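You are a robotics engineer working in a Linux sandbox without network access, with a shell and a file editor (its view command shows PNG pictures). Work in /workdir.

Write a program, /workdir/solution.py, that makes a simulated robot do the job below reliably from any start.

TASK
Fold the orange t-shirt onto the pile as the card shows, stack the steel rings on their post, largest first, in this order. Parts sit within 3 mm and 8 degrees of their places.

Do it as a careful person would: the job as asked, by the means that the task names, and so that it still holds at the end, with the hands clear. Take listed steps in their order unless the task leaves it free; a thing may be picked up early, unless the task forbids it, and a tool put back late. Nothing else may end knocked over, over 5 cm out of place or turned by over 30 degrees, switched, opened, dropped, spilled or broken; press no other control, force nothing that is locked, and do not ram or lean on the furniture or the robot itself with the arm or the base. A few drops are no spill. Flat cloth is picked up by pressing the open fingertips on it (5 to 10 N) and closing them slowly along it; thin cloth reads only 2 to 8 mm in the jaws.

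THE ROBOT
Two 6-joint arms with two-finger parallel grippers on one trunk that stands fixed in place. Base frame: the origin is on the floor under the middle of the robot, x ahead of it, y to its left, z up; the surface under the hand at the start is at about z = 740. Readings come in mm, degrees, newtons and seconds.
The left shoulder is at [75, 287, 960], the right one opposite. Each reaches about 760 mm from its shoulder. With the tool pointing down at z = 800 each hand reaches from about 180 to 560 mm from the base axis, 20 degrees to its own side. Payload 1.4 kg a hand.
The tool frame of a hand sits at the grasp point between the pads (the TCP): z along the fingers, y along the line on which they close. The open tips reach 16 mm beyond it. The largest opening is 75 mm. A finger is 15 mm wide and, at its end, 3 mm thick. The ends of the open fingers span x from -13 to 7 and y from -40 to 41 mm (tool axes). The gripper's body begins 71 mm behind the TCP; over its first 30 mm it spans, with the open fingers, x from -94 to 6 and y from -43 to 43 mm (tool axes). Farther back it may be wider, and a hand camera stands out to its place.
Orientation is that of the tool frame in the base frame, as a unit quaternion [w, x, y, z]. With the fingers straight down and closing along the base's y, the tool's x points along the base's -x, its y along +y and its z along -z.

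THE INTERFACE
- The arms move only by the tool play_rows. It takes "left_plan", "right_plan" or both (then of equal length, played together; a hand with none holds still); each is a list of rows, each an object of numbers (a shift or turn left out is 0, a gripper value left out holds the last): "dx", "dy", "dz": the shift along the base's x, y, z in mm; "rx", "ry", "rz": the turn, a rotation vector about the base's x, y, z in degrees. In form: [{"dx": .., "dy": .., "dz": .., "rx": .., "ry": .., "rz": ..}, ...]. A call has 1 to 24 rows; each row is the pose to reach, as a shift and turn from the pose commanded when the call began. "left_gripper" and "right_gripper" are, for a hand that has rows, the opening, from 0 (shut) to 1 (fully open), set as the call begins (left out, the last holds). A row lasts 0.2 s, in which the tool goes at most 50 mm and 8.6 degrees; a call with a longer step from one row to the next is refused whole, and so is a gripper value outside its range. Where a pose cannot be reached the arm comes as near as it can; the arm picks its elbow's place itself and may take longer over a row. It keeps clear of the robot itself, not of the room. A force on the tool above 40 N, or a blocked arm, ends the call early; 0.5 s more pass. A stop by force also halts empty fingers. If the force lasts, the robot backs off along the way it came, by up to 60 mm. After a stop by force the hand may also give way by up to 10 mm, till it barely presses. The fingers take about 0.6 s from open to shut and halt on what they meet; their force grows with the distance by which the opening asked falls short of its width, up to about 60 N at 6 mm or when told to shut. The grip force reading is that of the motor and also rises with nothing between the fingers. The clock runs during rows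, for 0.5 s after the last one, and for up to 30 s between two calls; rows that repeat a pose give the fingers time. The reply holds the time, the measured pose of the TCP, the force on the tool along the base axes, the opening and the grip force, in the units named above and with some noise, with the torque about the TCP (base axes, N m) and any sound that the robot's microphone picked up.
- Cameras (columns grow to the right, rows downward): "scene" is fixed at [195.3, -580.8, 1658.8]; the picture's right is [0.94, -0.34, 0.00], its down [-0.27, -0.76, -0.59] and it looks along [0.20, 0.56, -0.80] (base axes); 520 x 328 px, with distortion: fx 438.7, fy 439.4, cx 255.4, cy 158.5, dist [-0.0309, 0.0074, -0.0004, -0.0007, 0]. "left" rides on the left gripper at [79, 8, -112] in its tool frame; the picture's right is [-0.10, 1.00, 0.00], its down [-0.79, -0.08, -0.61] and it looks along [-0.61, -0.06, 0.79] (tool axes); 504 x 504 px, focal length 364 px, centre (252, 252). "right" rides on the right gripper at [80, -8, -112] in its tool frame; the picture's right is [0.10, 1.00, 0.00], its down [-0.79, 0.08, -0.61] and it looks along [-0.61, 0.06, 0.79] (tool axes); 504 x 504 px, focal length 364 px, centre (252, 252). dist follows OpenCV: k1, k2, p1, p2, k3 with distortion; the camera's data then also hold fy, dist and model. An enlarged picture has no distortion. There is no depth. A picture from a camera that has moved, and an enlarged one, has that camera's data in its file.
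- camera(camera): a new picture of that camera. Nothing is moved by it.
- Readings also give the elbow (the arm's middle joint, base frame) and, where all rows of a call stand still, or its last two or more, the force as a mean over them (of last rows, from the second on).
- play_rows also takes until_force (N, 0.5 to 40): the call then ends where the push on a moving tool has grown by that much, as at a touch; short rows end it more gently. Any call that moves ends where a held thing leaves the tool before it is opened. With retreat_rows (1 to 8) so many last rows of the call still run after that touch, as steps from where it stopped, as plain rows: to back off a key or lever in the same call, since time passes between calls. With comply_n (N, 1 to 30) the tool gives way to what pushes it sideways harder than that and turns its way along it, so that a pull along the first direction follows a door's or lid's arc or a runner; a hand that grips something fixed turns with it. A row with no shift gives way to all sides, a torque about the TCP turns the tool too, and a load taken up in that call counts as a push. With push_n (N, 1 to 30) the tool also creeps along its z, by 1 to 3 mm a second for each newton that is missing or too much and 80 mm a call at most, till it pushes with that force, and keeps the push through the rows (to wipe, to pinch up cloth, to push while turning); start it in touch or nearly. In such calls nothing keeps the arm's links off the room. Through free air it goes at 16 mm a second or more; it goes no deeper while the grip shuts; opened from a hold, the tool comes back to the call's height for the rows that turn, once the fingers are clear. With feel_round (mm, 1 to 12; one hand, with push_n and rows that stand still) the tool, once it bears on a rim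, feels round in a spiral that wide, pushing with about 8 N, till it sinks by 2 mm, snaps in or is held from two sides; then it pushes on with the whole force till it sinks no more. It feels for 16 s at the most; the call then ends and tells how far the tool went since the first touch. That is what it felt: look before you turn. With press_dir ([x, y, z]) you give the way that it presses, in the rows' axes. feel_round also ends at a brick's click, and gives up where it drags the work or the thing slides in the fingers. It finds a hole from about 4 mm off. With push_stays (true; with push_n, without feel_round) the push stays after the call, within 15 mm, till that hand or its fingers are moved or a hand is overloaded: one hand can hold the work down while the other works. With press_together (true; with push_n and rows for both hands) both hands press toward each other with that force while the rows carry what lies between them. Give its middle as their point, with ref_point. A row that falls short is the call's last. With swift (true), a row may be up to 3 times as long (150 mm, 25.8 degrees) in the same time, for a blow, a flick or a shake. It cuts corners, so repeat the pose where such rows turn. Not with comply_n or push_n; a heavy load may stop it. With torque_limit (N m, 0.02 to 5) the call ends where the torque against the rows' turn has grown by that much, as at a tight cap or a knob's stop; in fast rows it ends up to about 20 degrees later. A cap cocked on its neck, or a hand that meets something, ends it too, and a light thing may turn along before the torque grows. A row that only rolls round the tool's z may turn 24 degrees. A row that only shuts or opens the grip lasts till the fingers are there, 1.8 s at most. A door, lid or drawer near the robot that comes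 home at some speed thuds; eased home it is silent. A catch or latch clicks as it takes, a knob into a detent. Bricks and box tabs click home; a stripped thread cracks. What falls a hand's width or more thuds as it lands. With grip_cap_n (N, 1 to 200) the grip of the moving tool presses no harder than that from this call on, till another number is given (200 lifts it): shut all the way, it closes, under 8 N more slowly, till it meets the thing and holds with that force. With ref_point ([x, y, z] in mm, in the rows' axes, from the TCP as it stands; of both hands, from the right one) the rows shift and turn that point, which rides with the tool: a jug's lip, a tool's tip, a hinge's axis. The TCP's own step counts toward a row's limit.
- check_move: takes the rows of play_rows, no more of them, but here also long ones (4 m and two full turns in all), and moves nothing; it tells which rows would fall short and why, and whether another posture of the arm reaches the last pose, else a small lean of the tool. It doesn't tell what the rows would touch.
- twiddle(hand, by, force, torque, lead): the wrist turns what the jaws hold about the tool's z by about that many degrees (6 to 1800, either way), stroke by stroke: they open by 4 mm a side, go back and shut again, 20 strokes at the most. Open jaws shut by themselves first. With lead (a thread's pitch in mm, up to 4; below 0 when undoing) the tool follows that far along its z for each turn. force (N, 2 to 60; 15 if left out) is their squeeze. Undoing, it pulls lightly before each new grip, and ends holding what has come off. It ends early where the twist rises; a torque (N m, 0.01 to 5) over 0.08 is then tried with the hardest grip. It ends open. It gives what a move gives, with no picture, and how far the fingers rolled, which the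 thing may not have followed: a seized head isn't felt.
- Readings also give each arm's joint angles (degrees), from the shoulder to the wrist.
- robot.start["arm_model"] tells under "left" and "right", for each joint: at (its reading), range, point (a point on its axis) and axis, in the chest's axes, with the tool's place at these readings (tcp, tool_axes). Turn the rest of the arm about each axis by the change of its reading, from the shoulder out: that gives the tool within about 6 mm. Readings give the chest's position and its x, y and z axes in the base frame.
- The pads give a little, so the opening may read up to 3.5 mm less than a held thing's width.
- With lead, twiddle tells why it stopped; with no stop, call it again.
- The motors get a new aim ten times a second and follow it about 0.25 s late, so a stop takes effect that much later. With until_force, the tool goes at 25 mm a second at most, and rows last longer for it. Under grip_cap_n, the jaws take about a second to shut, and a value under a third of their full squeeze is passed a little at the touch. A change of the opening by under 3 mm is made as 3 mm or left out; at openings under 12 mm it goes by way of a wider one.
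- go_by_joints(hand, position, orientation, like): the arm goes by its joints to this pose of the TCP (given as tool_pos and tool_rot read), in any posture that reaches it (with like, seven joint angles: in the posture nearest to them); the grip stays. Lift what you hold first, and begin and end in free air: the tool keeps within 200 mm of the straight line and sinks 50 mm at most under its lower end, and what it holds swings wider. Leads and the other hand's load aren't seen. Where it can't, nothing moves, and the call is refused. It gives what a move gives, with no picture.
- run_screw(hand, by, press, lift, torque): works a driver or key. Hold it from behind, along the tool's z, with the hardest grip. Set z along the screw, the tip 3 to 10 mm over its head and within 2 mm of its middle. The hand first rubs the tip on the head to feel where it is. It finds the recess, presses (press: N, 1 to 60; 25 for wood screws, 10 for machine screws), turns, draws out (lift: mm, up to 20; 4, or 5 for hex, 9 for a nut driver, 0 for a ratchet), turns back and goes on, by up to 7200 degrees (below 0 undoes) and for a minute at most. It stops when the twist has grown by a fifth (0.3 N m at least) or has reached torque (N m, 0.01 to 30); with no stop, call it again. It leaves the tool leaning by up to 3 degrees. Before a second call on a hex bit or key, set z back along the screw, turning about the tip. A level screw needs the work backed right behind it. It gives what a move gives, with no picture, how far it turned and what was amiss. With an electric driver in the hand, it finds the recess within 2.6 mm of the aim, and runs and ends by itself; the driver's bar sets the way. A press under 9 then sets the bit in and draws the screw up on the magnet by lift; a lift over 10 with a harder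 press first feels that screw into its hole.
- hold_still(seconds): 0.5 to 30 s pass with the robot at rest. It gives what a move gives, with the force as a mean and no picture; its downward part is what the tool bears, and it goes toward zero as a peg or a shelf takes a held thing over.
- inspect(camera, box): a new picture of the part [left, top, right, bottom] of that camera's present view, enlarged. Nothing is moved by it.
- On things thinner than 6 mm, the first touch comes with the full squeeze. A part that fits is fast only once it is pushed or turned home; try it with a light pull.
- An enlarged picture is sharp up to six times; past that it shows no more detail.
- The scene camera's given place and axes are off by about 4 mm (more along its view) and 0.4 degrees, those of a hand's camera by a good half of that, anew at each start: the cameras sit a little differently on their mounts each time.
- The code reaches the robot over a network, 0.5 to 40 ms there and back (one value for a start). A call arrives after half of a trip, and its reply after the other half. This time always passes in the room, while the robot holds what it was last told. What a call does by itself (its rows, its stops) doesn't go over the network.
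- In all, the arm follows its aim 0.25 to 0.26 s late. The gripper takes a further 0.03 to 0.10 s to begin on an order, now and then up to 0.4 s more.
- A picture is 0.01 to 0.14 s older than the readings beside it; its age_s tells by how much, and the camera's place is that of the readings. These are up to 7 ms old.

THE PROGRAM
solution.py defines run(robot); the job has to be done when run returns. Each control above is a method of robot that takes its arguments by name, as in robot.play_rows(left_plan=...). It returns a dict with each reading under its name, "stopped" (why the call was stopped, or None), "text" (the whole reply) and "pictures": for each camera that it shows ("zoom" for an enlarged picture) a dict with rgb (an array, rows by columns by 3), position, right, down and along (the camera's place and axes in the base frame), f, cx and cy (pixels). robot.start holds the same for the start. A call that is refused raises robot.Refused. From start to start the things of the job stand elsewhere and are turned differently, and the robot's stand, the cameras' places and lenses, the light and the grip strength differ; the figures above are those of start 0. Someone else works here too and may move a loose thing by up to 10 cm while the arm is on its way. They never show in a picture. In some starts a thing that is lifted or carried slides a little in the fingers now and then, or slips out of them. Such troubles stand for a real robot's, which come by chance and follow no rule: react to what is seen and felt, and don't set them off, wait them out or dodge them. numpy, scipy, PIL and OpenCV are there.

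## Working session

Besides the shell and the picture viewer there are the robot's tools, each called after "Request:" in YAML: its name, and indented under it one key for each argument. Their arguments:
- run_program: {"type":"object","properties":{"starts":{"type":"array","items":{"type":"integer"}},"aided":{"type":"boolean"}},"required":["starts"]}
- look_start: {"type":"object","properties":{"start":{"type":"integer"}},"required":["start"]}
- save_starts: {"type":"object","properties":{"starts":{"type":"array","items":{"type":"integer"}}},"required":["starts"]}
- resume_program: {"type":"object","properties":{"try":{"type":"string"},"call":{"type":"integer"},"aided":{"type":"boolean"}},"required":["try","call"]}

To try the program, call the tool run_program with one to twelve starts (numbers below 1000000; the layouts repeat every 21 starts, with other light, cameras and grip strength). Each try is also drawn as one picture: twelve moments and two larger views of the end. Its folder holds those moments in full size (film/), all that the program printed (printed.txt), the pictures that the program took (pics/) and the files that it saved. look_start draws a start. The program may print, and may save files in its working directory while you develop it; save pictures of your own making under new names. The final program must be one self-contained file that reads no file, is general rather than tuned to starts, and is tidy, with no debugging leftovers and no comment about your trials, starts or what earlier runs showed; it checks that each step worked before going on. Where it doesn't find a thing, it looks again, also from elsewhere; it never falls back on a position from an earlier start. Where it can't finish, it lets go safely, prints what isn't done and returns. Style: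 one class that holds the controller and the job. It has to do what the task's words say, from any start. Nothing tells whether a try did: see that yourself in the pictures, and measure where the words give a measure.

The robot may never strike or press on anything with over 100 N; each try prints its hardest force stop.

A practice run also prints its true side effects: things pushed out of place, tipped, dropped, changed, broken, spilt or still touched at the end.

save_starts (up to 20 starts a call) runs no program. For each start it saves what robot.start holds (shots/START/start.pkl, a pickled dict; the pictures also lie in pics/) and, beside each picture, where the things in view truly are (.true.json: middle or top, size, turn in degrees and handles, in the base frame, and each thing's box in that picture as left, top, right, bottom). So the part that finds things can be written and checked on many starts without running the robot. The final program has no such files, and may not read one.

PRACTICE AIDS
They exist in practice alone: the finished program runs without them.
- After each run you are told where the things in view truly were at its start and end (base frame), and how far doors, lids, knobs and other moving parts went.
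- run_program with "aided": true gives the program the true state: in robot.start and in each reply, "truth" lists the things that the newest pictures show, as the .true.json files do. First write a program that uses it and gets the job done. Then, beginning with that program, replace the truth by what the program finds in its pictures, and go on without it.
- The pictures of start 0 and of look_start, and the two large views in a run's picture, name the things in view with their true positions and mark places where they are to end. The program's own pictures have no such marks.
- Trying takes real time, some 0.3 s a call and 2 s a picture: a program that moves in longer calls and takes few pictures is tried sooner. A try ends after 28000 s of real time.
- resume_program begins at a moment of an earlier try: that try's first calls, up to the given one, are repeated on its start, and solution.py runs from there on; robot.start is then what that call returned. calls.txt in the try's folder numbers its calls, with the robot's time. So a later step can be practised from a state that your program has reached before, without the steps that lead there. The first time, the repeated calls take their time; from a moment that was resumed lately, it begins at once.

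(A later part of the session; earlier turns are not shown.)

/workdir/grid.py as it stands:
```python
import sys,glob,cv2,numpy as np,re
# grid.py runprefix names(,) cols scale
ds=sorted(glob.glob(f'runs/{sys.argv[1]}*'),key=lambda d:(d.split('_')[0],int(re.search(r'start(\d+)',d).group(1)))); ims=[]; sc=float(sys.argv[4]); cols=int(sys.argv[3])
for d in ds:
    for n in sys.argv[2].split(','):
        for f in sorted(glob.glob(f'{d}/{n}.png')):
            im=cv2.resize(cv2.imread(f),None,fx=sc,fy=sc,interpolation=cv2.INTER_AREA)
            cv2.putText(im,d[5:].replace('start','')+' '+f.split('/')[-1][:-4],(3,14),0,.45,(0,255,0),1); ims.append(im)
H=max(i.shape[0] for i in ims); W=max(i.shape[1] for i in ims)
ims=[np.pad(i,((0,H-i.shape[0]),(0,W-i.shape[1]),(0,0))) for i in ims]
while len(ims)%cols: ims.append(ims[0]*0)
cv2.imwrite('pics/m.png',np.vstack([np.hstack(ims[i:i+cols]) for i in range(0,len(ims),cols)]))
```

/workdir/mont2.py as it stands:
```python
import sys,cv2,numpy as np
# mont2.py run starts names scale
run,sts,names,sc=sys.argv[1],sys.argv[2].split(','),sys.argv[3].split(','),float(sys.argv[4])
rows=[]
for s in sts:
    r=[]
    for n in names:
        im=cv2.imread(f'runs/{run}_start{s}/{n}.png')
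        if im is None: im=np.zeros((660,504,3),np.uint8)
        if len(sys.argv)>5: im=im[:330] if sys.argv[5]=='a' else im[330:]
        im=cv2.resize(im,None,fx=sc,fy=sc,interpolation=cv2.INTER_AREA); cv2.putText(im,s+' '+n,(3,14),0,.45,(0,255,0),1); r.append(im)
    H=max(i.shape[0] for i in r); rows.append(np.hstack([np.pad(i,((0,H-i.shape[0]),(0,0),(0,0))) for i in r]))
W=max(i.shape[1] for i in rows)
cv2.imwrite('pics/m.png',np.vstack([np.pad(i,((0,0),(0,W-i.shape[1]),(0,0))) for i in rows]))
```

View /workdir/pics/m.png

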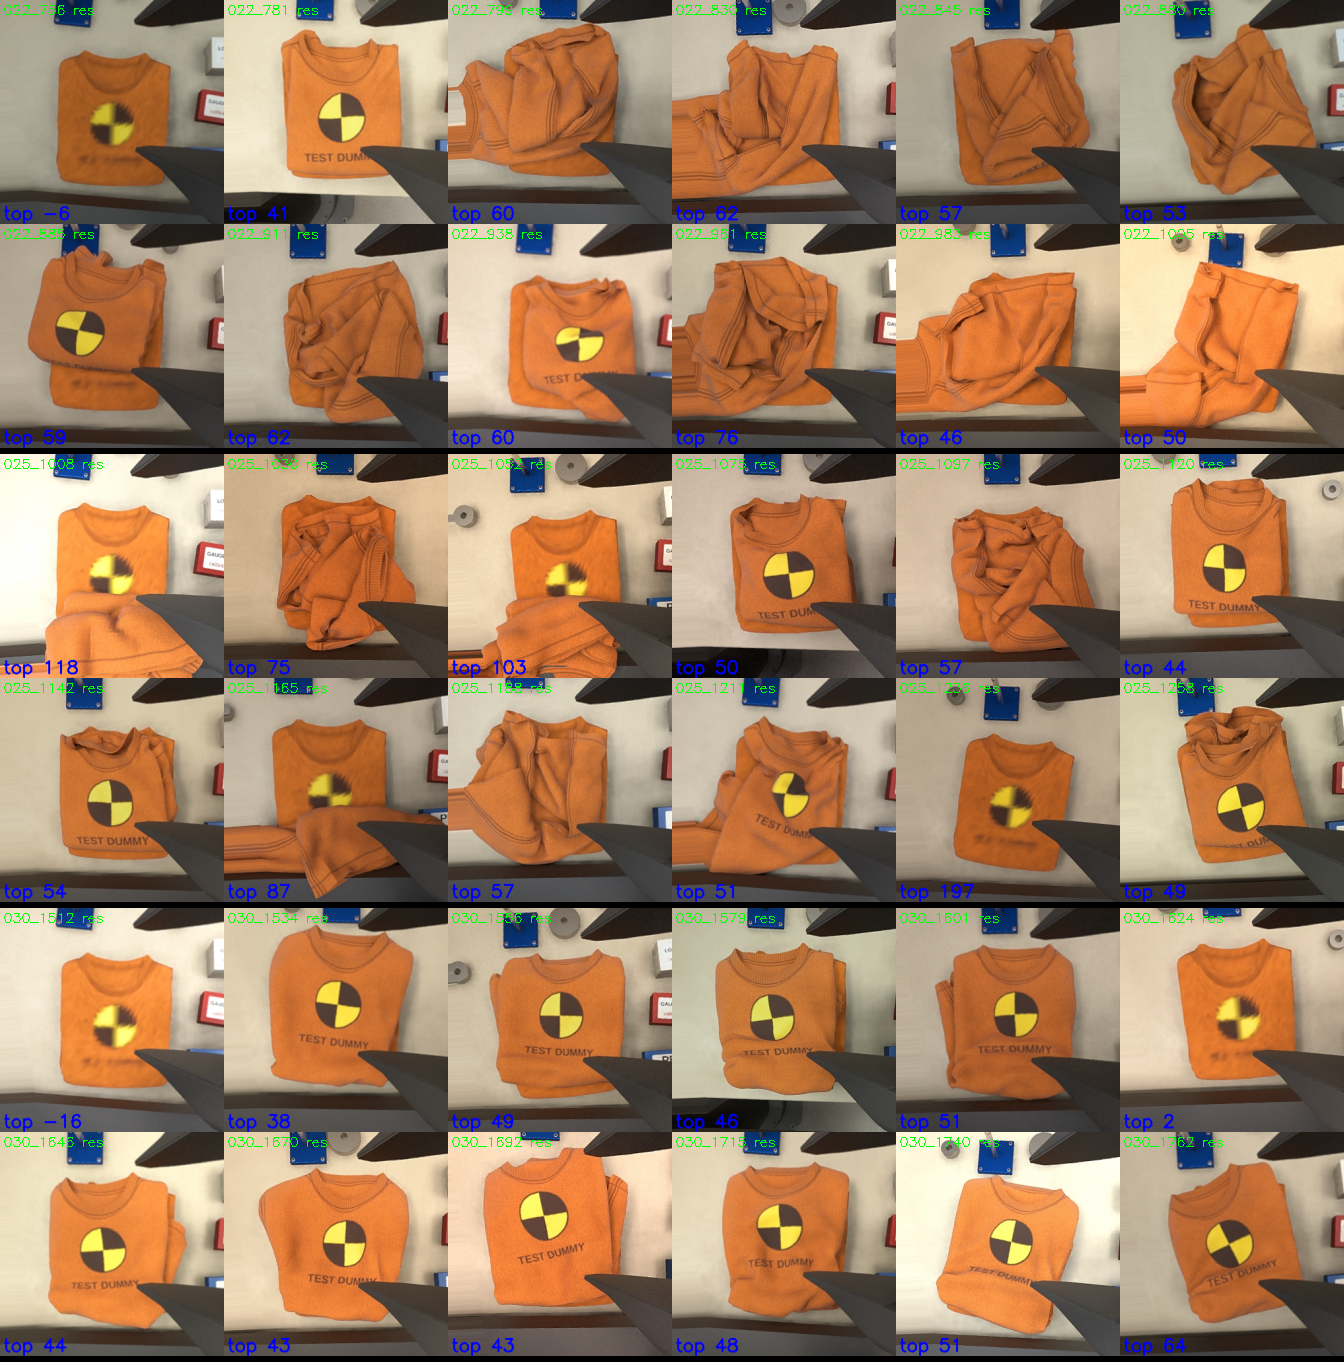

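```bash
cd /workdir; for d in $(ls -d runs/025_start* | sort -t t -k3); do echo "== $d $(head -1 $d/log.txt | cut -c1-150)"; sed -n '/CHECK turn/,$p' $d/log.txt | grep -E "held|lifted|shut" | cut -c1-200; done; python3 grid.py 025 tp,tl 8 0.34
```

```text
== runs/025_start1008 {'e': 92, 'lean': 30, 'bulge': 20, 'arch': 47, 't1': 30, 'drag': 10, 'over': 0, 'open': 30, 'x': 320, 'hem': (36, -4, -3, 4), 'short': 58, 'rise': 16,
  [112] shut t=169.5 rt=1152 | [385.  281.2 746.2] e[-6.8 -1.   1.1] z[ 0.2 -0.5] Fz9.1 o4.6 | [385.4 146.5 749.8] e[ 3.1 -3.5  1.1] z[0.3 0.5] Fz4.7 o8.8
  held [[72.0, 64.0], [68.0, -65.0], [0.0, 5.0]] [[62, 45, 26], [61, -62, 36], [108, 65, 12], [100, -52, 12], [44, -2, 6]] top 45.0
  lifted [[73, 48, 87], [73, -62, 98], [111, 67, 42], [107, -51, 38], [57, -1, 64]] top 105.0
== runs/025_start1030 {'e': 92, 'lean': 30, 'bulge': 20, 'arch': 47, 't1': 30, 'drag': 10, 'over': 0, 'open': 30, 'x': 320, 'hem': (36, -4, -3, 4), 'short': 58, 'rise': 16,
  [107] shut t=169.6 rt=1170 | [386.4 286.4 750. ] e[ 3.7  2.2 -0.1] z[ 0.4 -0.5] Fz4.0 o2.4 | [387.7 169.6 759.8] e[ 2.3 -2.4  3. ] z[0.4 0.5] Fz5.2 o8.4
  held [[60.0, 57.0], [65.0, -48.0], [4.0, 14.0]] [[47, 31, 14], [63, -57, 13], [104, 42, 24], [85, -15, 10], [35, 14, 2]] top 42.0
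  lifted [[53, 32, 69], [74, -56, 78], [104, 42, 31], [88, -20, 29], [37, 2, 25]] top 94.0
== runs/025_start1052 {'e': 92, 'lean': 30, 'bulge': 20, 'arch': 47, 't1': 30, 'drag': 10, 'over': 0, 'open': 30, 'x': 320, 'hem': (36, -4, -3, 4), 'short': 70, 'rise': 16,
  corner [ 5.  67.6]  corner [  3.  -68.6]STOP 103 stopped in row 1 (right hand): the held thing left the tool; the commanded pose is now the measured one
  [105] shut t=164.7 rt=1270 | [421.8 300.4 751.5] e[10.5  2.   2.1] z[ 0.2 -0.5] Fz7.4 o7.1 | [406.  168.4 749.3] e[11.4 -0.2  2.7] z[0.2 0.5] Fz7.6 o8.8
  held [[91.0, 79.0], [65.0, -66.0], [4.0, 3.0]] [[71, 52, 15], [84, -69, 29], [108, 61, 4], [102, -7, 14], [64, 4, 6]] top 49.0
  lifted [[79, 50, 75], [91, -68, 92], [113, 62, 61], [106, -8, 57], [75, 2, 65]] top 111.0
== runs/025_start1075 {'e': 92, 'lean': 30, 'bulge': 20, 'arch': 47, 't1': 30, 'drag': 10, 'over': 0, 'open': 30, 'x': 320, 'hem': (36, -4, -3, 4), 'short': 70, 'rise': 32,
  corner [ 4.  72.7]  corner [ 22.  -54.7]  [114] shut t=173.1 rt=1180 | [391.9 307.8 745.5] e[9.6 0.7 1.8] z[ 0.2 -0.5] Fz6.8 o4.2 | [375.2 187.1 760.2] e[5.6 0.8 5.5] z[0.3 0.5] Fz6.3 o8.2
  held [[71.0, 68.0], [70.0, -52.0], [3.0, 11.0]] [[43, 34, 16], [77, -72, 22], [88, 47, 11], [94, -13, 6], [51, 19, 7]] top 46.0
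  lifted [[57, 36, 87], [88, -74, 84], [98, 46, 70], [97, -16, 49], [63, 19, 71]] top 107.0
== runs/025_start1097 {'e': 92, 'lean': 30, 'bulge': 20, 'arch': 47, 't1': 30, 'drag': 10, 'over': 0, 'open': 30, 'x': 320, 'hem': (36, -4, -3, 4), 'short': 58, 'rise': 32,
  [109] shut t=178.1 rt=1259 | [387.2 275.  742. ] e[6.6 0.3 1. ] z[ 0.4 -0.5] Fz5.5 o7.7 | [396.3 140.6 748.8] e[3.9 1.2 4.6] z[0.4 0.5] Fz5.7 o6.6
  held [[60.0, 62.0], [71.0, -65.0], [-5.0, 1.0]] [[57, 61, 26], [50, -47, 25], [114, 37, 9], [100, -55, 6], [38, -3, 3]] top 51.0
  lifted [[68, 62, 92], [61, -51, 87], [104, 33, 13], [101, -63, 30], [40, -21, 35]] top 99.0
== runs/025_start1120 {'e': 92, 'lean': 30, 'bulge': 20, 'arch': 47, 't1': 30, 'drag': 10, 'over': 0, 'open': 30, 'x': 320, 'hem': (36, -4, -3, 4), 'short': 58, 'rise': 32,
  corner [11.  50.7]  corner [ 19.  -43.7]  [117] shut t=190.1 rt=1498 | [432.5 258.9 751.3] e[13.4 -1.3  3. ] z[ 0.2 -0.5] Fz7.2 o9.6 | [433.6 172.5 755.5] e[7.4 0.8 2.3] z[0.2 0.5] Fz6.8 o6.7
  held [[86.0, 93.0], [48.0, -41.0], [0.0, 9.0]] [[96, 64, 7], [96, -41, 23], [115, 56, 4], [92, -8, 21], [83, -9, 5]] top 51.0
  lifted [[99, 66, 67], [108, -41, 92], [111, 61, 43], [108, -3, 81], [94, -9, 68]] top 116.0
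== runs/025_start1142 {'e': 92, 'lean': 30, 'bulge': 20, 'arch': 47, 't1': 30, 'drag': 10, 'over': 0, 'open': 30, 'x': 320, 'hem': (32, -8, 5, 4), 'short': 70, 'rise': 16, 
  corner [16.  54.6]  corner [ -1.  -42.6]  [117] shut t=186.8 rt=1285 | [420.4 269.1 754.4] e[8.8 1.6 4.5] z[ 0.3 -0.5] Fz7.9 o7.5 | [408.8 181.7 760.7] e[7.9 1.4 4.6] z[0.3 0.5] Fz5.1 o8.1
  held [[74.0, 65.0], [52.0, -36.0], [5.0, 11.0]] [[82, 45, 22], [77, -49, 17], [101, 37, 14], [91, -24, 9], [66, 9, 6]] top 41.0
  lifted [[88, 46, 83], [87, -51, 80], [109, 39, 58], [96, -23, 56], [74, 9, 65]] top 97.0
== runs/025_start1165 {'e': 92, 'lean': 30, 'bulge': 20, 'arch': 47, 't1': 30, 'drag': 10, 'over': 0, 'open': 30, 'x': 320, 'hem': (32, -8, 5, 4), 'short': 70, 'rise': 16, 
  [109] shut t=179.3 rt=1205 | [374.3 321.7 747.9] e[4.6 1.5 0.7] z[ 0.5 -0.4] Fz5.1 o2.2 | [402.  102.3 755.2] e[ 2.3 -3.7 -0.6] z[0.3 0.5] Fz4.6 o6.2
  held [[88.0, 87.0], [107.0, -109.0], [4.0, 11.0]] [[1, 10, 15], [65, -104, 14], [204, 57, 20], [107, 56, 16], [141, 127, 2]] top 55.0
  lifted [[14, 31, 13], [77, -105, 67], [213, 63, 20], [123, 60, 41], [160, 131, 37]] top 99.0
== runs/025_start1188 {'e': 92, 'lean': 30, 'bulge': 20, 'arch': 47, 't1': 30, 'drag': 10, 'over': 0, 'open': 30, 'x': 320, 'hem': (32, -8, 5, 4), 'short': 58, 'rise': 16, 
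  corner [11.  62.7]  corner [ -2.  -60.7]  [118] shut t=180.4 rt=1239 | [417.  281.9 749.2] e[13.9  1.3  3. ] z[ 0.1 -0.5] Fz6.6 o8.1 | [344.3 158.1 748.3] e[-39.1  -3.5   1. ] z[0.1 0.4] Fz15.0 o4.5
  held [[84.0, 76.0], [61.0, -60.0], [2.0, 8.0]] [[87, 51, 29], [25, -44, 41], [110, 52, 6], [85, -20, 13], [47, 12, 5]] top 55.0
  lifted [[96, 55, 93], [79, -42, 107], [116, 65, 55], [106, -15, 39], [66, 31, 38]] top 119.0
== runs/025_start1211 {'e': 92, 'lean': 30, 'bulge': 20, 'arch': 47, 't1': 30, 'drag': 10, 'over': 0, 'open': 30, 'x': 320, 'hem': (32, -8, 5, 4), 'short': 58, 'rise': 32, 
  [119] shut t=192.2 rt=1268 | [377.  309.3 741.7] e[0. 0. 0.] z[ 0.2 -0.5] Fz0.5 o6.7 | [338.3 166.3 752.5] e[0. 0. 0.] z[0.3 0.4] Fz0.8 o3.3
  held [[64.0, 57.0], [69.0, -69.0], [0.0, 9.0]] [[281, -98, 6], [139, -60, 17], [65, 34, 28], [100, -63, 15], [25, 1, 6]] top 53.0
  lifted [[282, -99, 5], [143, -53, 15], [114, 38, 61], [107, -52, 24], [58, 1, 70]] top 90.0
== runs/025_start1236 {'e': 92, 'lean': 30, 'bulge': 20, 'arch': 47, 't1': 30, 'drag': 10, 'over': 0, 'open': 30, 'x': 320, 'hem': (32, -8, 5, 4), 'short': 70, 'rise': 32, 
  [119] shut t=207.4 rt=1462 | [409.  300.7 748.8] e[3.9 1.8 1.5] z[ 0.4 -0.5] Fz6.5 o7.0 | [360.6 143.  738.2] e[-22.8  -3.5  -0.9] z[0.4 0.4] Fz13.0 o0.0
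  held None [[232, 60, 36], [131, -38, 25], [95, 32, 20], [75, -37, 12], [38, 30, 2]] top 63.0
== runs/025_start1258 {'e': 92, 'lean': 30, 'bulge': 20, 'arch': 47, 't1': 30, 'drag': 10, 'over': 0, 'open': 30, 'x': 320, 'hem': (32, -8, 5, 4), 'short': 70, 'rise': 32, 
  corner [31.  62.2]  corner [  1.  -60.2]  [105] shut t=171.4 rt=1240 | [432.6 304.5 746.8] e[14.5 -0.   2.8] z[ 0.1 -0.5] Fz7.7 o5.5 | [401.4 190.7 754. ] e[ 9.2 -1.   2.4] z[0.3 0.5] Fz8.1 o7.5
  held [[81.0, 73.0], [62.0, -53.0], [1.0, 7.0]] [[65, 45, 28], [77, -75, 39], [108, 40, 8], [106, -36, 8], [65, 3, 3]] top 51.0
  lifted [[68, 43, 95], [87, -77, 105], [106, 42, 61], [113, -37, 53], [75, 1, 68]] top 117.0
```

View /workdir/pics/m.png

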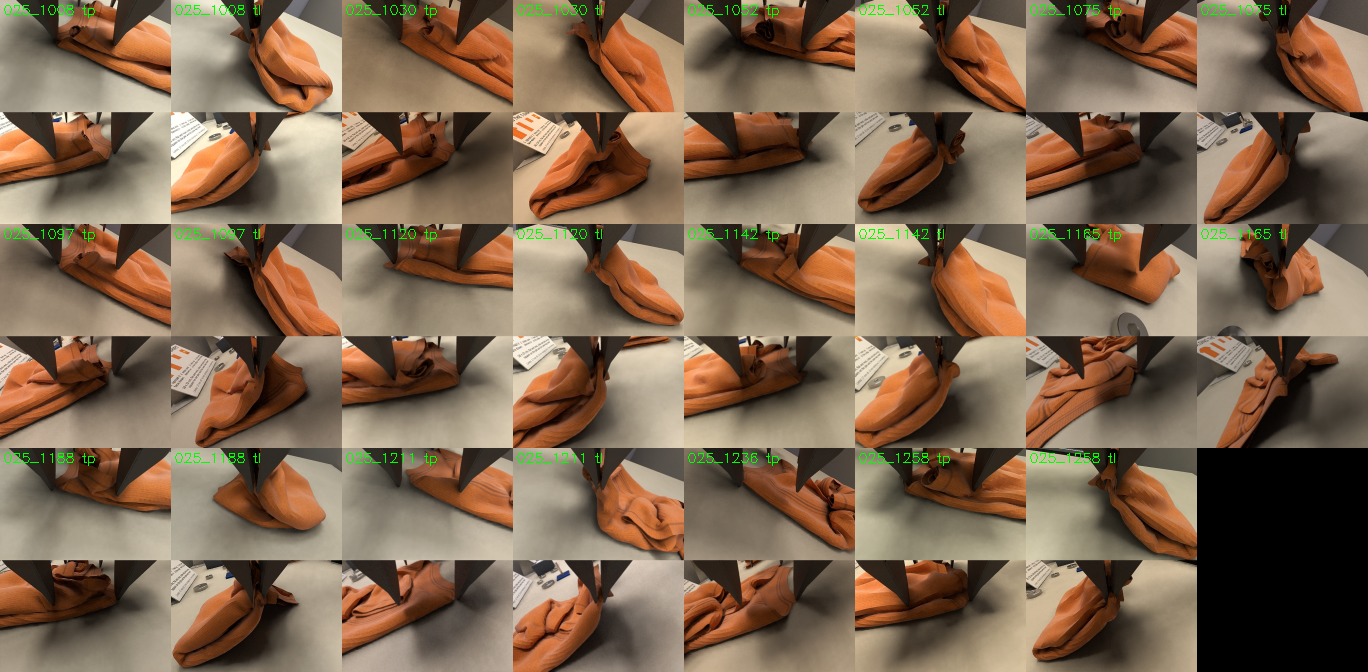

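```bash
cd /workdir; python3 grid.py 031 o3 6 0.5; cp pics/m.png pics/m1.png;  python3 grid.py 031 o4 6 0.5; cp pics/m.png pics/m2.png; python3 - <<'E'
import cv2,numpy as np
ims=[cv2.imread(f'/workdir/pics/m{i}.png') for i in (1,2)]
W=max(i.shape[1] for i in ims); cv2.imwrite('/workdir/pics/m.png',np.vstack([np.pad(i,((0,6),(0,W-i.shape[1]),(0,0))) for i in ims]))
E
sed -n '1,/CHECK turn/p' runs/031_start2014/log.txt | cut -c1-240
```

```text
{'short': 28, 'bite': 54, 'tilt': 16, 'slide': 1.0, 'lean': -15, 'low': 34, 'force': 4}
  print None
  print [ 286.6 -261.3    9.9]
  print [ 288.5 -261.7    9.6]
pile [ 300.3 -259.7    9.6] true [ 305. -255.    6.] err [-5.2 -4.2] 3.6
o0 [[191, 32, 2], [177, 365, 2], [519, 465, 3], [540, -39, 3], [618, 217, 2]] top 8.0
  outline [182.8 202.1   2.4] [ 2.4 -0.  -0.   1.   5.1 -2.3]
  cuff [-4.8 -0.8]
  cuff [-2.8 -2.7]
  outline [179.2 198.9   2.6] [ 2.3  0.3  0.3 -0.7  2.9 -2. ]
  [21] down [0.0, 0.0] t=31.1 rt=71 | [494.1  -3.  744.5] e[ 1.2  1.1 -1.1] z[ 0.2 -0.1] Fz5.3 o29.8
  [23] shut t=33.3 rt=112 | [502.2  12.2 745.2] e[2.6 2.9 1. ] z[ 0.2 -0.1] Fz3.7 o2.5
  [24] laid t=36.9 rt=178 | [496.3 217.8 757.2] e[-1.7 -3.6 -0.8] z[-0.   0.4] Fz0.5 o2.3
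  turned -1 True [[9, -77, 7], [6, 165, 2], [353, 247, 2], [347, 55, 14], [436, -6, 2]] top 23.0
o1 [[192, 122, 7], [178, 365, 2], [521, 462, 2], [524, 269, 14], [616, 212, 2]] top 23.0
  outline [176.5 202.8   1.7] [ 0.  -0.1 -0.   0.  -0.   0.1]
  shirt [176.5 202.8   1.7] fold [100, 96, 92, 91, 91]
  cuff [ 2.3 -3.9]
  [34] down [0.0, 0.0] t=50.8 rt=280 | [474.6 424.4 742.1] e[-1.8  0.1 -3. ] z[-0. -0.] Fz5.1 o30.0
  [36] shut t=53.5 rt=349 | [488.  409.  742.1] e[ 4.  -2.4  1.1] z[ 0. -0.] Fz6.5 o2.7
  [37] laid t=57.4 rt=461 | [495.1 206.8 765.5] e[-1.   2.3  1.5] z[ 0.  -0.4] Fz0.9 o2.7
  turned 1 True [[14, -79, 7], [13, 74, 6], [347, -59, 21], [348, 60, 10], [438, 1, 2]] top 24.0
o2 [[193, 124, 7], [188, 278, 6], [526, 154, 21], [523, 274, 10], [615, 218, 2]] top 24.0
  box [392.5 213.5   3.6] [432.  190.6] ends [-219.7  225.6] L [101, 96, 0, 0, 87] R [97, 97, 97, 93, 94]
  [47] down [0.0, 0.0] t=73.8 rt=542 | [402.9 214.2 739.8] e[-1.6 -0.   2. ] z[-0.  0.] Fz12.5 o75.0
  shoved ('left', np.float64(-86.93723118927534), array([404.4, 214.2, 740. ]), array([462.6, 154.3, 740. ]), 0.0, 8)
  [49] up t=77.3 rt=584 | [473.5 150.2 830.4] e[ 4.5 -0.5  0.4] z[ 0. -0.] Fz-1.0 o75.0
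o3 [[256, 73, 7], [257, 228, 6], [589, 95, 21], [585, 215, 10], [677, 161, 2]] top 24.0
  box [455.3 156.2   1.2] [425.7 188.1] ends [-217.7  223. ] L [102, 95, 0, 90, 92] R [96, 96, 96, 92, 89]
CHECK hem 52
  corner [14. 69.]  corner [  6. -62.]  [61] down [0.0, 0.0] t=101.7 rt=660 | [269.5 221.8 746. ] e[-2.5  0.5  0.5] z[ 0.1 -0.5] Fz13.1 o37.8 | [266.3  90.6 752.1] e[-0.6  0.4  1.7] z[0.  0.5] Fz6.9 o37.8
  corner [17. 72.]  corner [ 12. -69.]  [67] shut t=104.5 rt=737 | [294.7 219.3 747.9] e[11.2 -2.4  2.1] z[ 0.1 -0.5] Fz4.3 o3.8 | [282.6  91.6 752.7] e[4.4 1.2 1.4] z[0.  0.5] Fz4.7 o4.2
  held [[54.0, 39.0], [66.0, -61.0], [3.0, 9.0]] [[36, -72, 9], [52, 70, 11], [345, -65, 21], [344, 55, 10], [434, 0, 2]] top 27.0
  [70] carried t=107.4 rt=814 | [ 287.2  221.7 1024.7] e[ 0.1  0.6 -1.3] z[ 0.4 -0.5] Fz-1.2 o3.8 | [ 290.    93.2 1031.8] e[ 0.2  3.4 -0.2] z[0.3 0.5] Fz-0.9 o4.2
  [71] carried t=110.8 rt=885 | [427.6 223.2 801.3] e[-6.5 -1.  -3.7] z[ 0.4 -0.5] Fz1.3 o3.8 | [440.   93.1 810.3] e[-2.8  0.  -0.7] z[0.4 0.5] Fz1.0 o4.2
  corner [ 7. 63.]  corner [  5. -62.]  [74] carried t=112.2 rt=916 | [465.4 221.6 768.2] e[-5.7 -0.1 -3.8] z[ 0.4 -0.5] Fz1.2 o3.8 | [475.7  92.3 778.6] e[-2.2 -0.2  0.5] z[0.4 0.5] Fz1.0 o4.2
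  [74] laid t=112.2 rt=916 | [465.4 221.6 768.2] e[-5.7 -0.1 -3.8] z[ 0.4 -0.5] Fz1.2 o3.8 | [475.7  92.3 778.6] e[-2.2 -0.2  0.5] z[0.4 0.5] Fz1.0 o4.2
  laid [[228, -74, 31], [220, 67, 31], [177, -64, 11], [174, 58, 5], [263, -1, 2]] top 48.0
  freed [[274, -70, 25], [247, 67, 25], [177, -64, 12], [175, 58, 7], [263, -1, 2]] top 49.0
o4 [[518, 87, 25], [489, 224, 25], [421, 91, 12], [417, 214, 7], [506, 156, 2]] top 49.0
  box [401.5 156.7   2.6] [206.9 181.7] ends [-107.7  118.2] L [94, 92, 91, 0, 0] R [92, 90, 91, 92, 94]
  [88] down [0.0, 0.0] t=131.9 rt=1040 | [398.  158.5 747.5] e[-3.6  1.8 -2. ] z[-0.  0.] Fz12.2 o75.0
  shoved ('left', np.float64(78.84654763181386), array([401.5, 156.7, 740. ]), array([405., 200., 740.]), np.float64(-196.60690930883595), 10)
  [91] up t=140.0 rt=1269 | [409.1 206.5 833.9] e[ 6.9 -3.7  3.9] z[ 0. -0.] Fz-0.8 o75.0
o5 [[301, 303, 23], [303, 166, 23], [397, 280, 11], [378, 159, 5], [300, 232, 2]] top 42.0
  box [397.5 221.4  -7.7] [211.  182.7] ends [-115.7  111. ] L [92, 93, 0, 0, 0] R [89, 91, 92, 92, 97]
CHECK turn 95
```

View /workdir/pics/m.png

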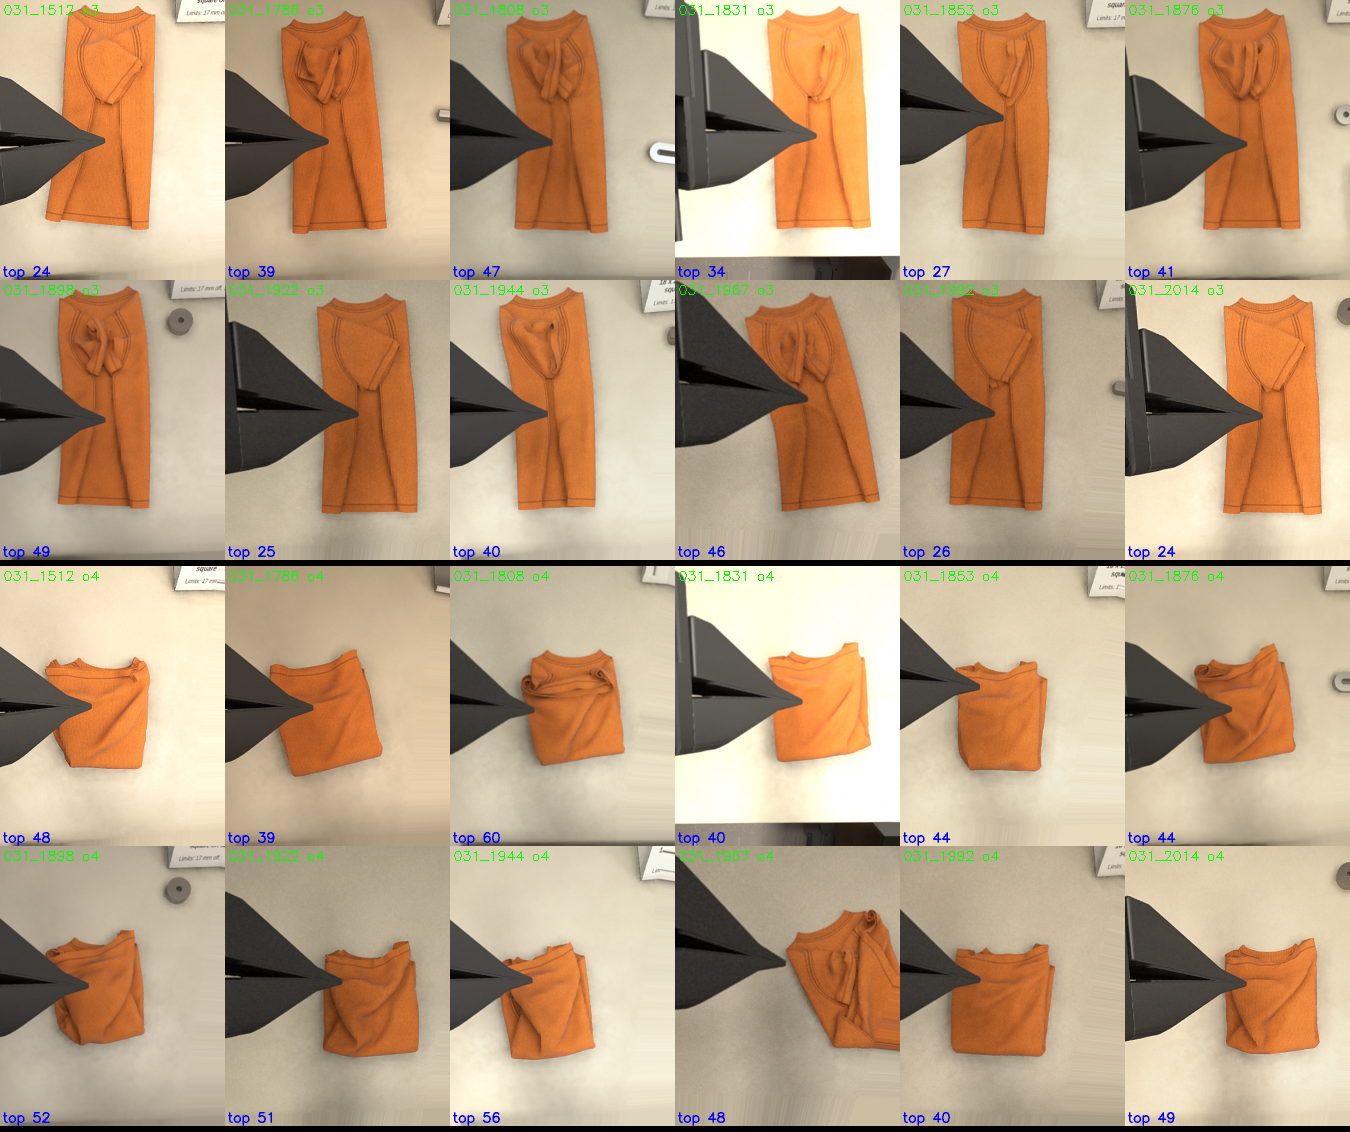

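```bash
cd /workdir; python3 mont2.py 031 1831,1898,2014 hp,h0,h2,h3 0.66
```

```text
(no output)
```

View /workdir/pics/m.png

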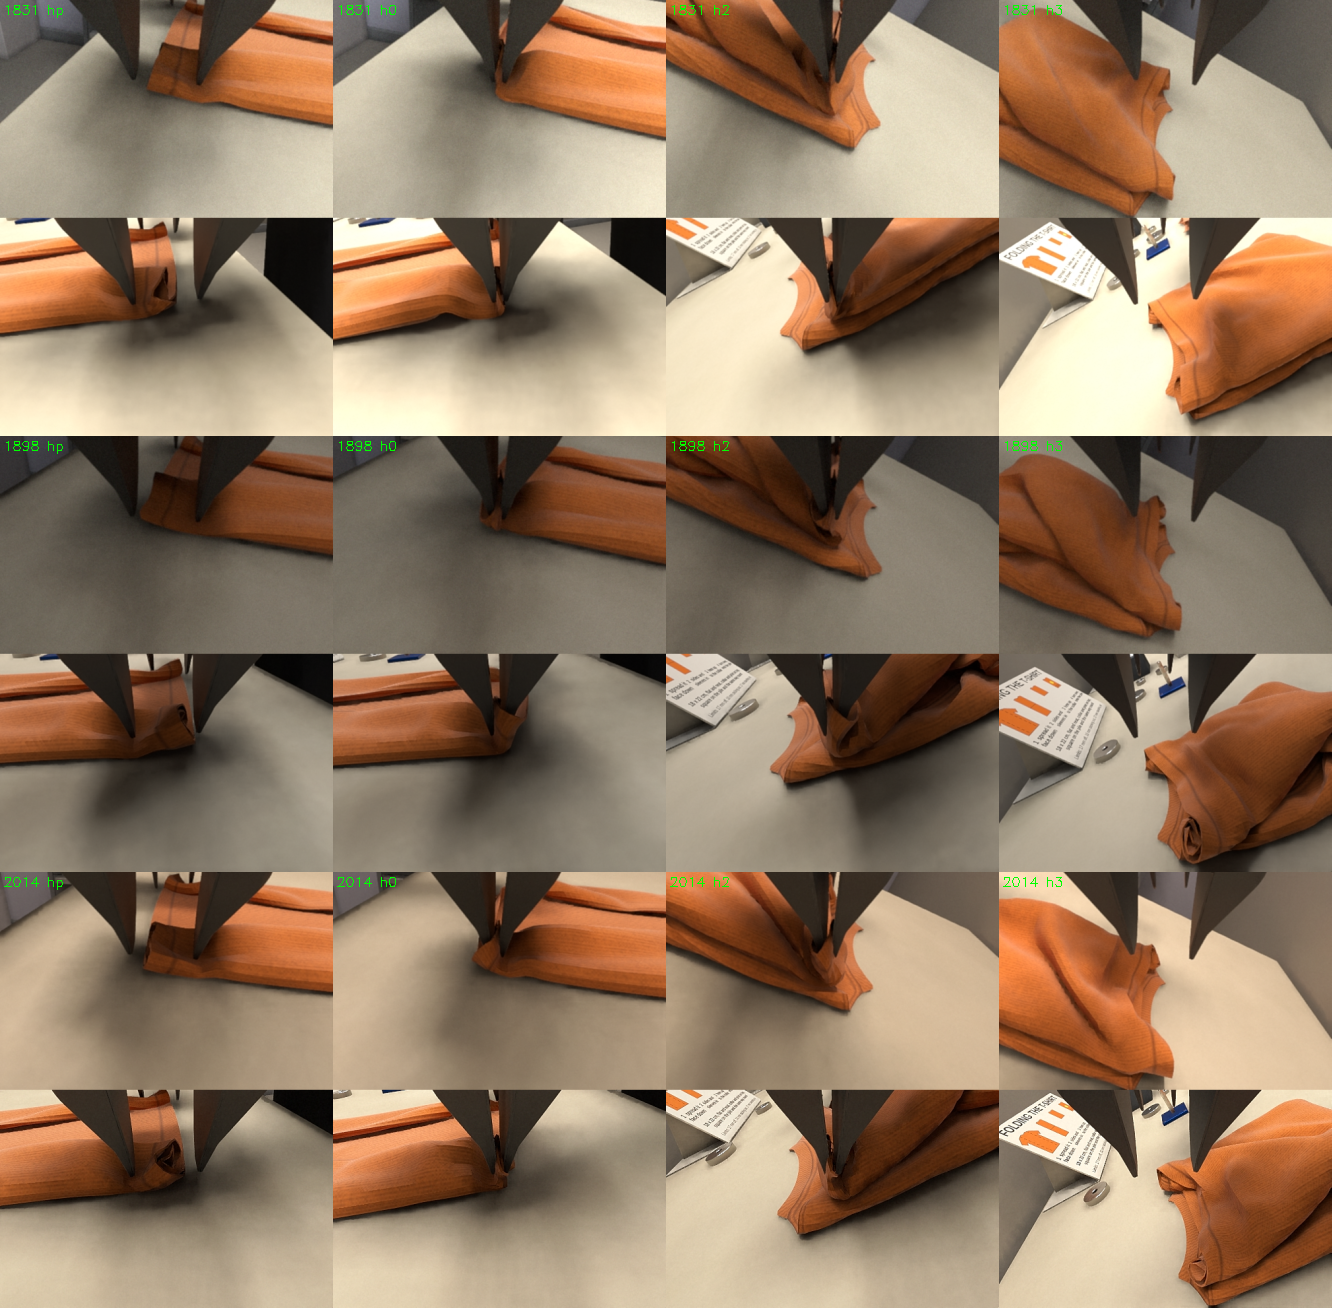

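```bash
cd /workdir; for r in 020 022 025 027 028 030 031; do echo "-- $r"; for d in runs/${r}_start*; do echo -n "$(grep -E 'turned' $d/log.txt | sed -E 's/.*top //' | tr '\n' '/' | sed 's/\.0//g') "; done; echo; grep -h "self.let_go(\[hand\], [^F]" $(ls -d runs/${r}_start* | head -1)/solution.py; head -qn1 $(ls runs/${r}_start*/log.txt | head -2) | cut -c1-260; done; for s in 1898 1967; do sed -n '/freed/,$p' runs/031_start$s/log.txt | sed -n '/RESULT/,$p' | cut -c1-230; done
```

```text
-- 020
26/43/ 29/30/30/36/35/33/ 29/28/30/28/30/30/29/37/ 32/27/ 9/36/36/35/35/35/35/35/ 28/28/28/28/28/28/27/28/ 30/34/ 27/36/37/37/37/37/ 30/47/47/47/47/47/46/45/ 32/36/ 27/29/29/47/ 36/36/36/58/54/54/54/53/ 
        self.let_go([hand], onward, 24, 55)
{'e': 92, 'ef': 92, 'lean': 60, 'h': 280, 't1': 30, 'short': 12, 'drag': 8, 'hem': (36, 6, -8), 'over': 0, 'low': 22, 'open': 34, 'flap': 0, 'bulge': 20, 'arch': 47, 'top': (48, 6, -10), 'force': 12}
{'e': 92, 'ef': 92, 'lean': 30, 'h': 280, 't1': 30, 'short': 12, 'drag': 8, 'hem': (36, 6, -8), 'over': 0, 'low': 22, 'open': 34, 'flap': 60, 'bulge': 10, 'arch': 42, 'top': (48, 6, -18), 'force': 12}
-- 022
36/38/ 35/40/ 44/41/ 27/39/ 40/43/ 23/41/ 29/37/ 36/42/ 36/31/ 32/43/ 38/28/ 33/38/ 
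        self.let_go([hand], onward, 24, 55)
{'e': 92, 'lean': 30, 'bulge': 20, 'arch': 47, 'h': 280, 't1': 30, 'drag': 8, 'hem': (36, 6, -8), 'over': 0, 'open': 30, 'low': 16, 'short': 27, 'top': (-42, 56, 26, 16)}
{'e': 92, 'lean': 30, 'bulge': 20, 'arch': 47, 'h': 280, 't1': 30, 'drag': 8, 'hem': (36, 6, -8), 'over': 0, 'open': 30, 'low': 16, 'short': 36, 'top': (-32, 64, 10, 6)}
-- 025
27/33/ 36/42/ 38/47/ 28/39/ 26/42/ 28/35/ 35/44/ 25/27/ 25/40/ 28/35/ 29/34/ 25/36/ 
        self.let_go([hand], onward, 24, 55, 4)
{'e': 92, 'lean': 30, 'bulge': 20, 'arch': 47, 't1': 30, 'drag': 10, 'over': 0, 'open': 30, 'x': 320, 'hem': (36, -4, -3, 4), 'short': 58, 'rise': 16, 'top': (68, -16, 7, 5), 'low': 16, 'up': 6}
{'e': 92, 'lean': 30, 'bulge': 20, 'arch': 47, 't1': 30, 'drag': 10, 'over': 0, 'open': 30, 'x': 320, 'hem': (36, -4, -3, 4), 'short': 58, 'rise': 16, 'top': (66, -26, 7, 4), 'low': 26, 'up': 6}
-- 027
30/43/ 39/48/ 44/44/ 40/48/ 26/27/ 25/45/ 31/38/ 30/26/ 36/37/ 39/39/39/39/ 24/36/ 38/35/ 
        self.let_go([hand], onward, 24, 55, 4)
{'e': 99, 'lean': 30, 'bulge': 20, 'arch': 47, 't1': 30, 'x': 325, 'hem': (38, 3, -2, 4), 'slide': 1, 'short': 62, 'rise': 20, 'top': (40, 5, -4, 4), 'drag': 12, 'dip': 15, 'low': 20, 'open': 50}
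{'e': 99, 'lean': 30, 'bulge': 20, 'arch': 47, 't1': 30, 'x': 325, 'hem': (38, 3, -2, 4), 'slide': 1, 'short': 62, 'rise': 20, 'top': (54, 5, -4, 4), 'drag': 12, 'dip': 15, 'low': 32, 'open': 50}
-- 028
36/36/33/50/ 30/41/ 27/42/ 31/43/ 38/38/ 22/40/ 34/41/ 26/32/ 27/44/ 43/44/ 31/44/ 34/42/ 
        self.let_go([hand], -side * self.over_cuff(side, 1)[:, 1], *o['off'])
{'e': 96, 'bite': 22, 'lean': 30, 'level': 18, 'off': (30, 28, 10)}
{'e': 96, 'bite': 30, 'lean': 0, 'level': 18, 'off': (36, 0, 4)}
-- 030
11/11/11/26/26/26/26/ 24/39/ 35/44/ 26/37/ 31/45/ 28/42/ 25/26/ 25/25/ 33/42/ 18/40/46/ 26/42/ 32/44/ 
        self.let_go([hand], 22 * side * self.over_cuff(side, 1)[:, 1] + 6 * UP, 28)
{'short': 64, 'force': 10, 'bite': 34, 'low': 32, 'open': 50}
{'short': 64, 'force': 10, 'bite': 34, 'low': 48, 'open': 75}
-- 031
24/35/ 31/38/ 29/45/ 28/44/ 32/30/ 31/44/ 34/50/ 25/25/ 29/44/ 29/46/ 24/26/ 23/24/ 
        self.let_go([hand], 22 * side * self.over_cuff(side, 1)[:, 1] + 6 * UP, 28)
{'short': 40, 'bite': 42, 'tilt': 10, 'slide': 0.6, 'lean': 0, 'low': 26, 'force': 4}
{'short': 28, 'bite': 42, 'tilt': 22, 'slide': 0.6, 'lean': 0, 'low': 26, 'force': 8}
RESULT rect [[-85, 52], [-69, -110], [114, -60], [105, 86]] own [[110, 39, 56], [102, -42, 53], [-21, 9, 61], [5, -17, 61], [62, 7, 62]] top 98.0 pile [ 296. -151.    0.]
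  print [ 252.  -171.8   11.1]
  [140] down [0.0, 0.0] t=214.2 rt=2070 | [ 258.7 -171.2  792.9] e[-1.2 -0.9 -0.3] z[-0. -0.] Fz10.1 o74.5
  shoved ('right', np.float64(6.147599759783773), array([ 259.9, -170.3,  794. ]), array([ 288.6, -160.4,  794. ]), np.float64(-12.295199519567547), 8)
  [142] up t=217.1 rt=2115 | [ 271.1 -167.7  883.4] e[ 0.4  1.2 -0.6] z[0. 0.] Fz-0.8 o74.6
RESULT rect [[-81, 57], [-71, -105], [114, -60], [107, 85]] own [[111, 38, 56], [103, -43, 52], [-15, 10, 52], [14, -19, 63], [64, 4, 60]] top 85.0 pile [ 297. -151.    0.]
  print [ 254.  -173.8    1.4]
  [149] down [0.0, 0.0] t=229.2 rt=2160 | [ 259.7 -174.8  791. ] e[-2.3 -1.2 -0.6] z[-0. -0.] Fz13.0 o74.8
  shoved ('right', np.float64(1.3109887940890133), array([ 262. , -173.6,  794. ]), array([ 288.6, -160.4,  794. ]), np.float64(-2.6219775881780265), 8)
  [151] up t=232.0 rt=2193 | [ 273.9 -168.4  882.9] e[ 2.6  1.7 -1.1] z[0. 0.] Fz-1.6 o74.8
RESULT rect [[-79, 57], [-66, -102], [113, -64], [111, 86]] own [[115, 40, 56], [106, -41, 52], [-12, 10, 51], [18, -16, 62], [67, 7, 60]] top 85.0 pile [ 301. -149.   -1.]
  print [ 262.8 -168.4    1.5]
  pat -78 -40 z781 top 41.0 [[-80, 57], [-65, -102], [113, -64], [111, 87]] neck [67, 7, 60]
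  pat -78 40 z784 top 38.0 [[-81, 57], [-68, -102], [113, -64], [111, 87]] neck [67, 7, 60]
RESULT rect [[-81, 57], [-68, -102], [113, -64], [111, 87]] own [[115, 40, 56], [106, -41, 52], [-13, 11, 51], [18, -16, 61], [67, 7, 60]] top 80.0 pile [ 301. -149.   -1.]
RESULT rect [[-91, 76], [-77, -101], [94, -83], [134, 49]] own [[124, 23, 61], [-68, 82, 43], [25, -21, 42], [28, -6, 54], [88, -37, 43]] top 95.0 pile [ 290. -202.    1.]
  print [ 291.1 -219.3    4.5]
  [148] down [0.0, 0.0] t=216.9 rt=1843 | [ 297.4 -219.   790.6] e[-1.6 -0.4  0.7] z[-0.  0.] Fz11.0 o74.8
  shoved ('right', np.float64(3.425548222066425), array([ 299.1, -218.6,  794. ]), array([ 285.4, -209.1,  794. ]), np.float64(-6.85109644413285), 8)
  [150] up t=219.4 rt=1895 | [ 291.5 -212.3  882.1] e[ 4.3 -0.9 -1.9] z[ 0. -0.] Fz-0.6 o75.0
RESULT rect [[-92, 78], [-82, -96], [93, -88], [132, 49]] own [[124, 24, 57], [-69, 84, 42], [25, -21, 42], [27, -6, 55], [87, -37, 43]] top 88.0 pile [ 290. -201.    1.]
  print [ 288.4 -211.4   -0.5]
  [157] down [0.0, 0.0] t=231.7 rt=1948 | [ 295.8 -211.3  790.4] e[-0.7  0.1  0.1] z[-0.  0.] Fz9.9 o74.8
  shoved ('right', np.float64(0.9586881420403017), array([ 296.4, -211.4,  794. ]), array([ 285.4, -209.1,  794. ]), np.float64(-1.9173762840806035), 8)
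  [159] up t=233.9 rt=1984 | [ 291.5 -210.   882.4] e[ 4.4 -0.6 -1.6] z[0. 0.] Fz-0.4 o75.0
RESULT rect [[-92, 78], [-82, -96], [95, -86], [131, 51]] own [[123, 26, 56], [-70, 84, 42], [25, -21, 42], [27, -5, 55], [88, -35, 43]] top 88.0 pile [ 288. -201.    1.]
  print [ 286.  -209.7   -0.5]
  pat -78 -40 z787 top 45.0 [[-92, 78], [-82, -95], [96, -88], [131, 52]] neck [88, -35, 43]
  pat -78 40 z788 top 42.0 [[-92, 78], [-87, -91], [97, -88], [131, 52]] neck [88, -35, 43]
RESULT rect [[-92, 78], [-87, -91], [97, -88], [131, 52]] own [[125, 27, 53], [-70, 84, 42], [25, -21, 42], [29, -5, 55], [88, -35, 43]] top 84.0 pile [ 288. -201.    1.]
```

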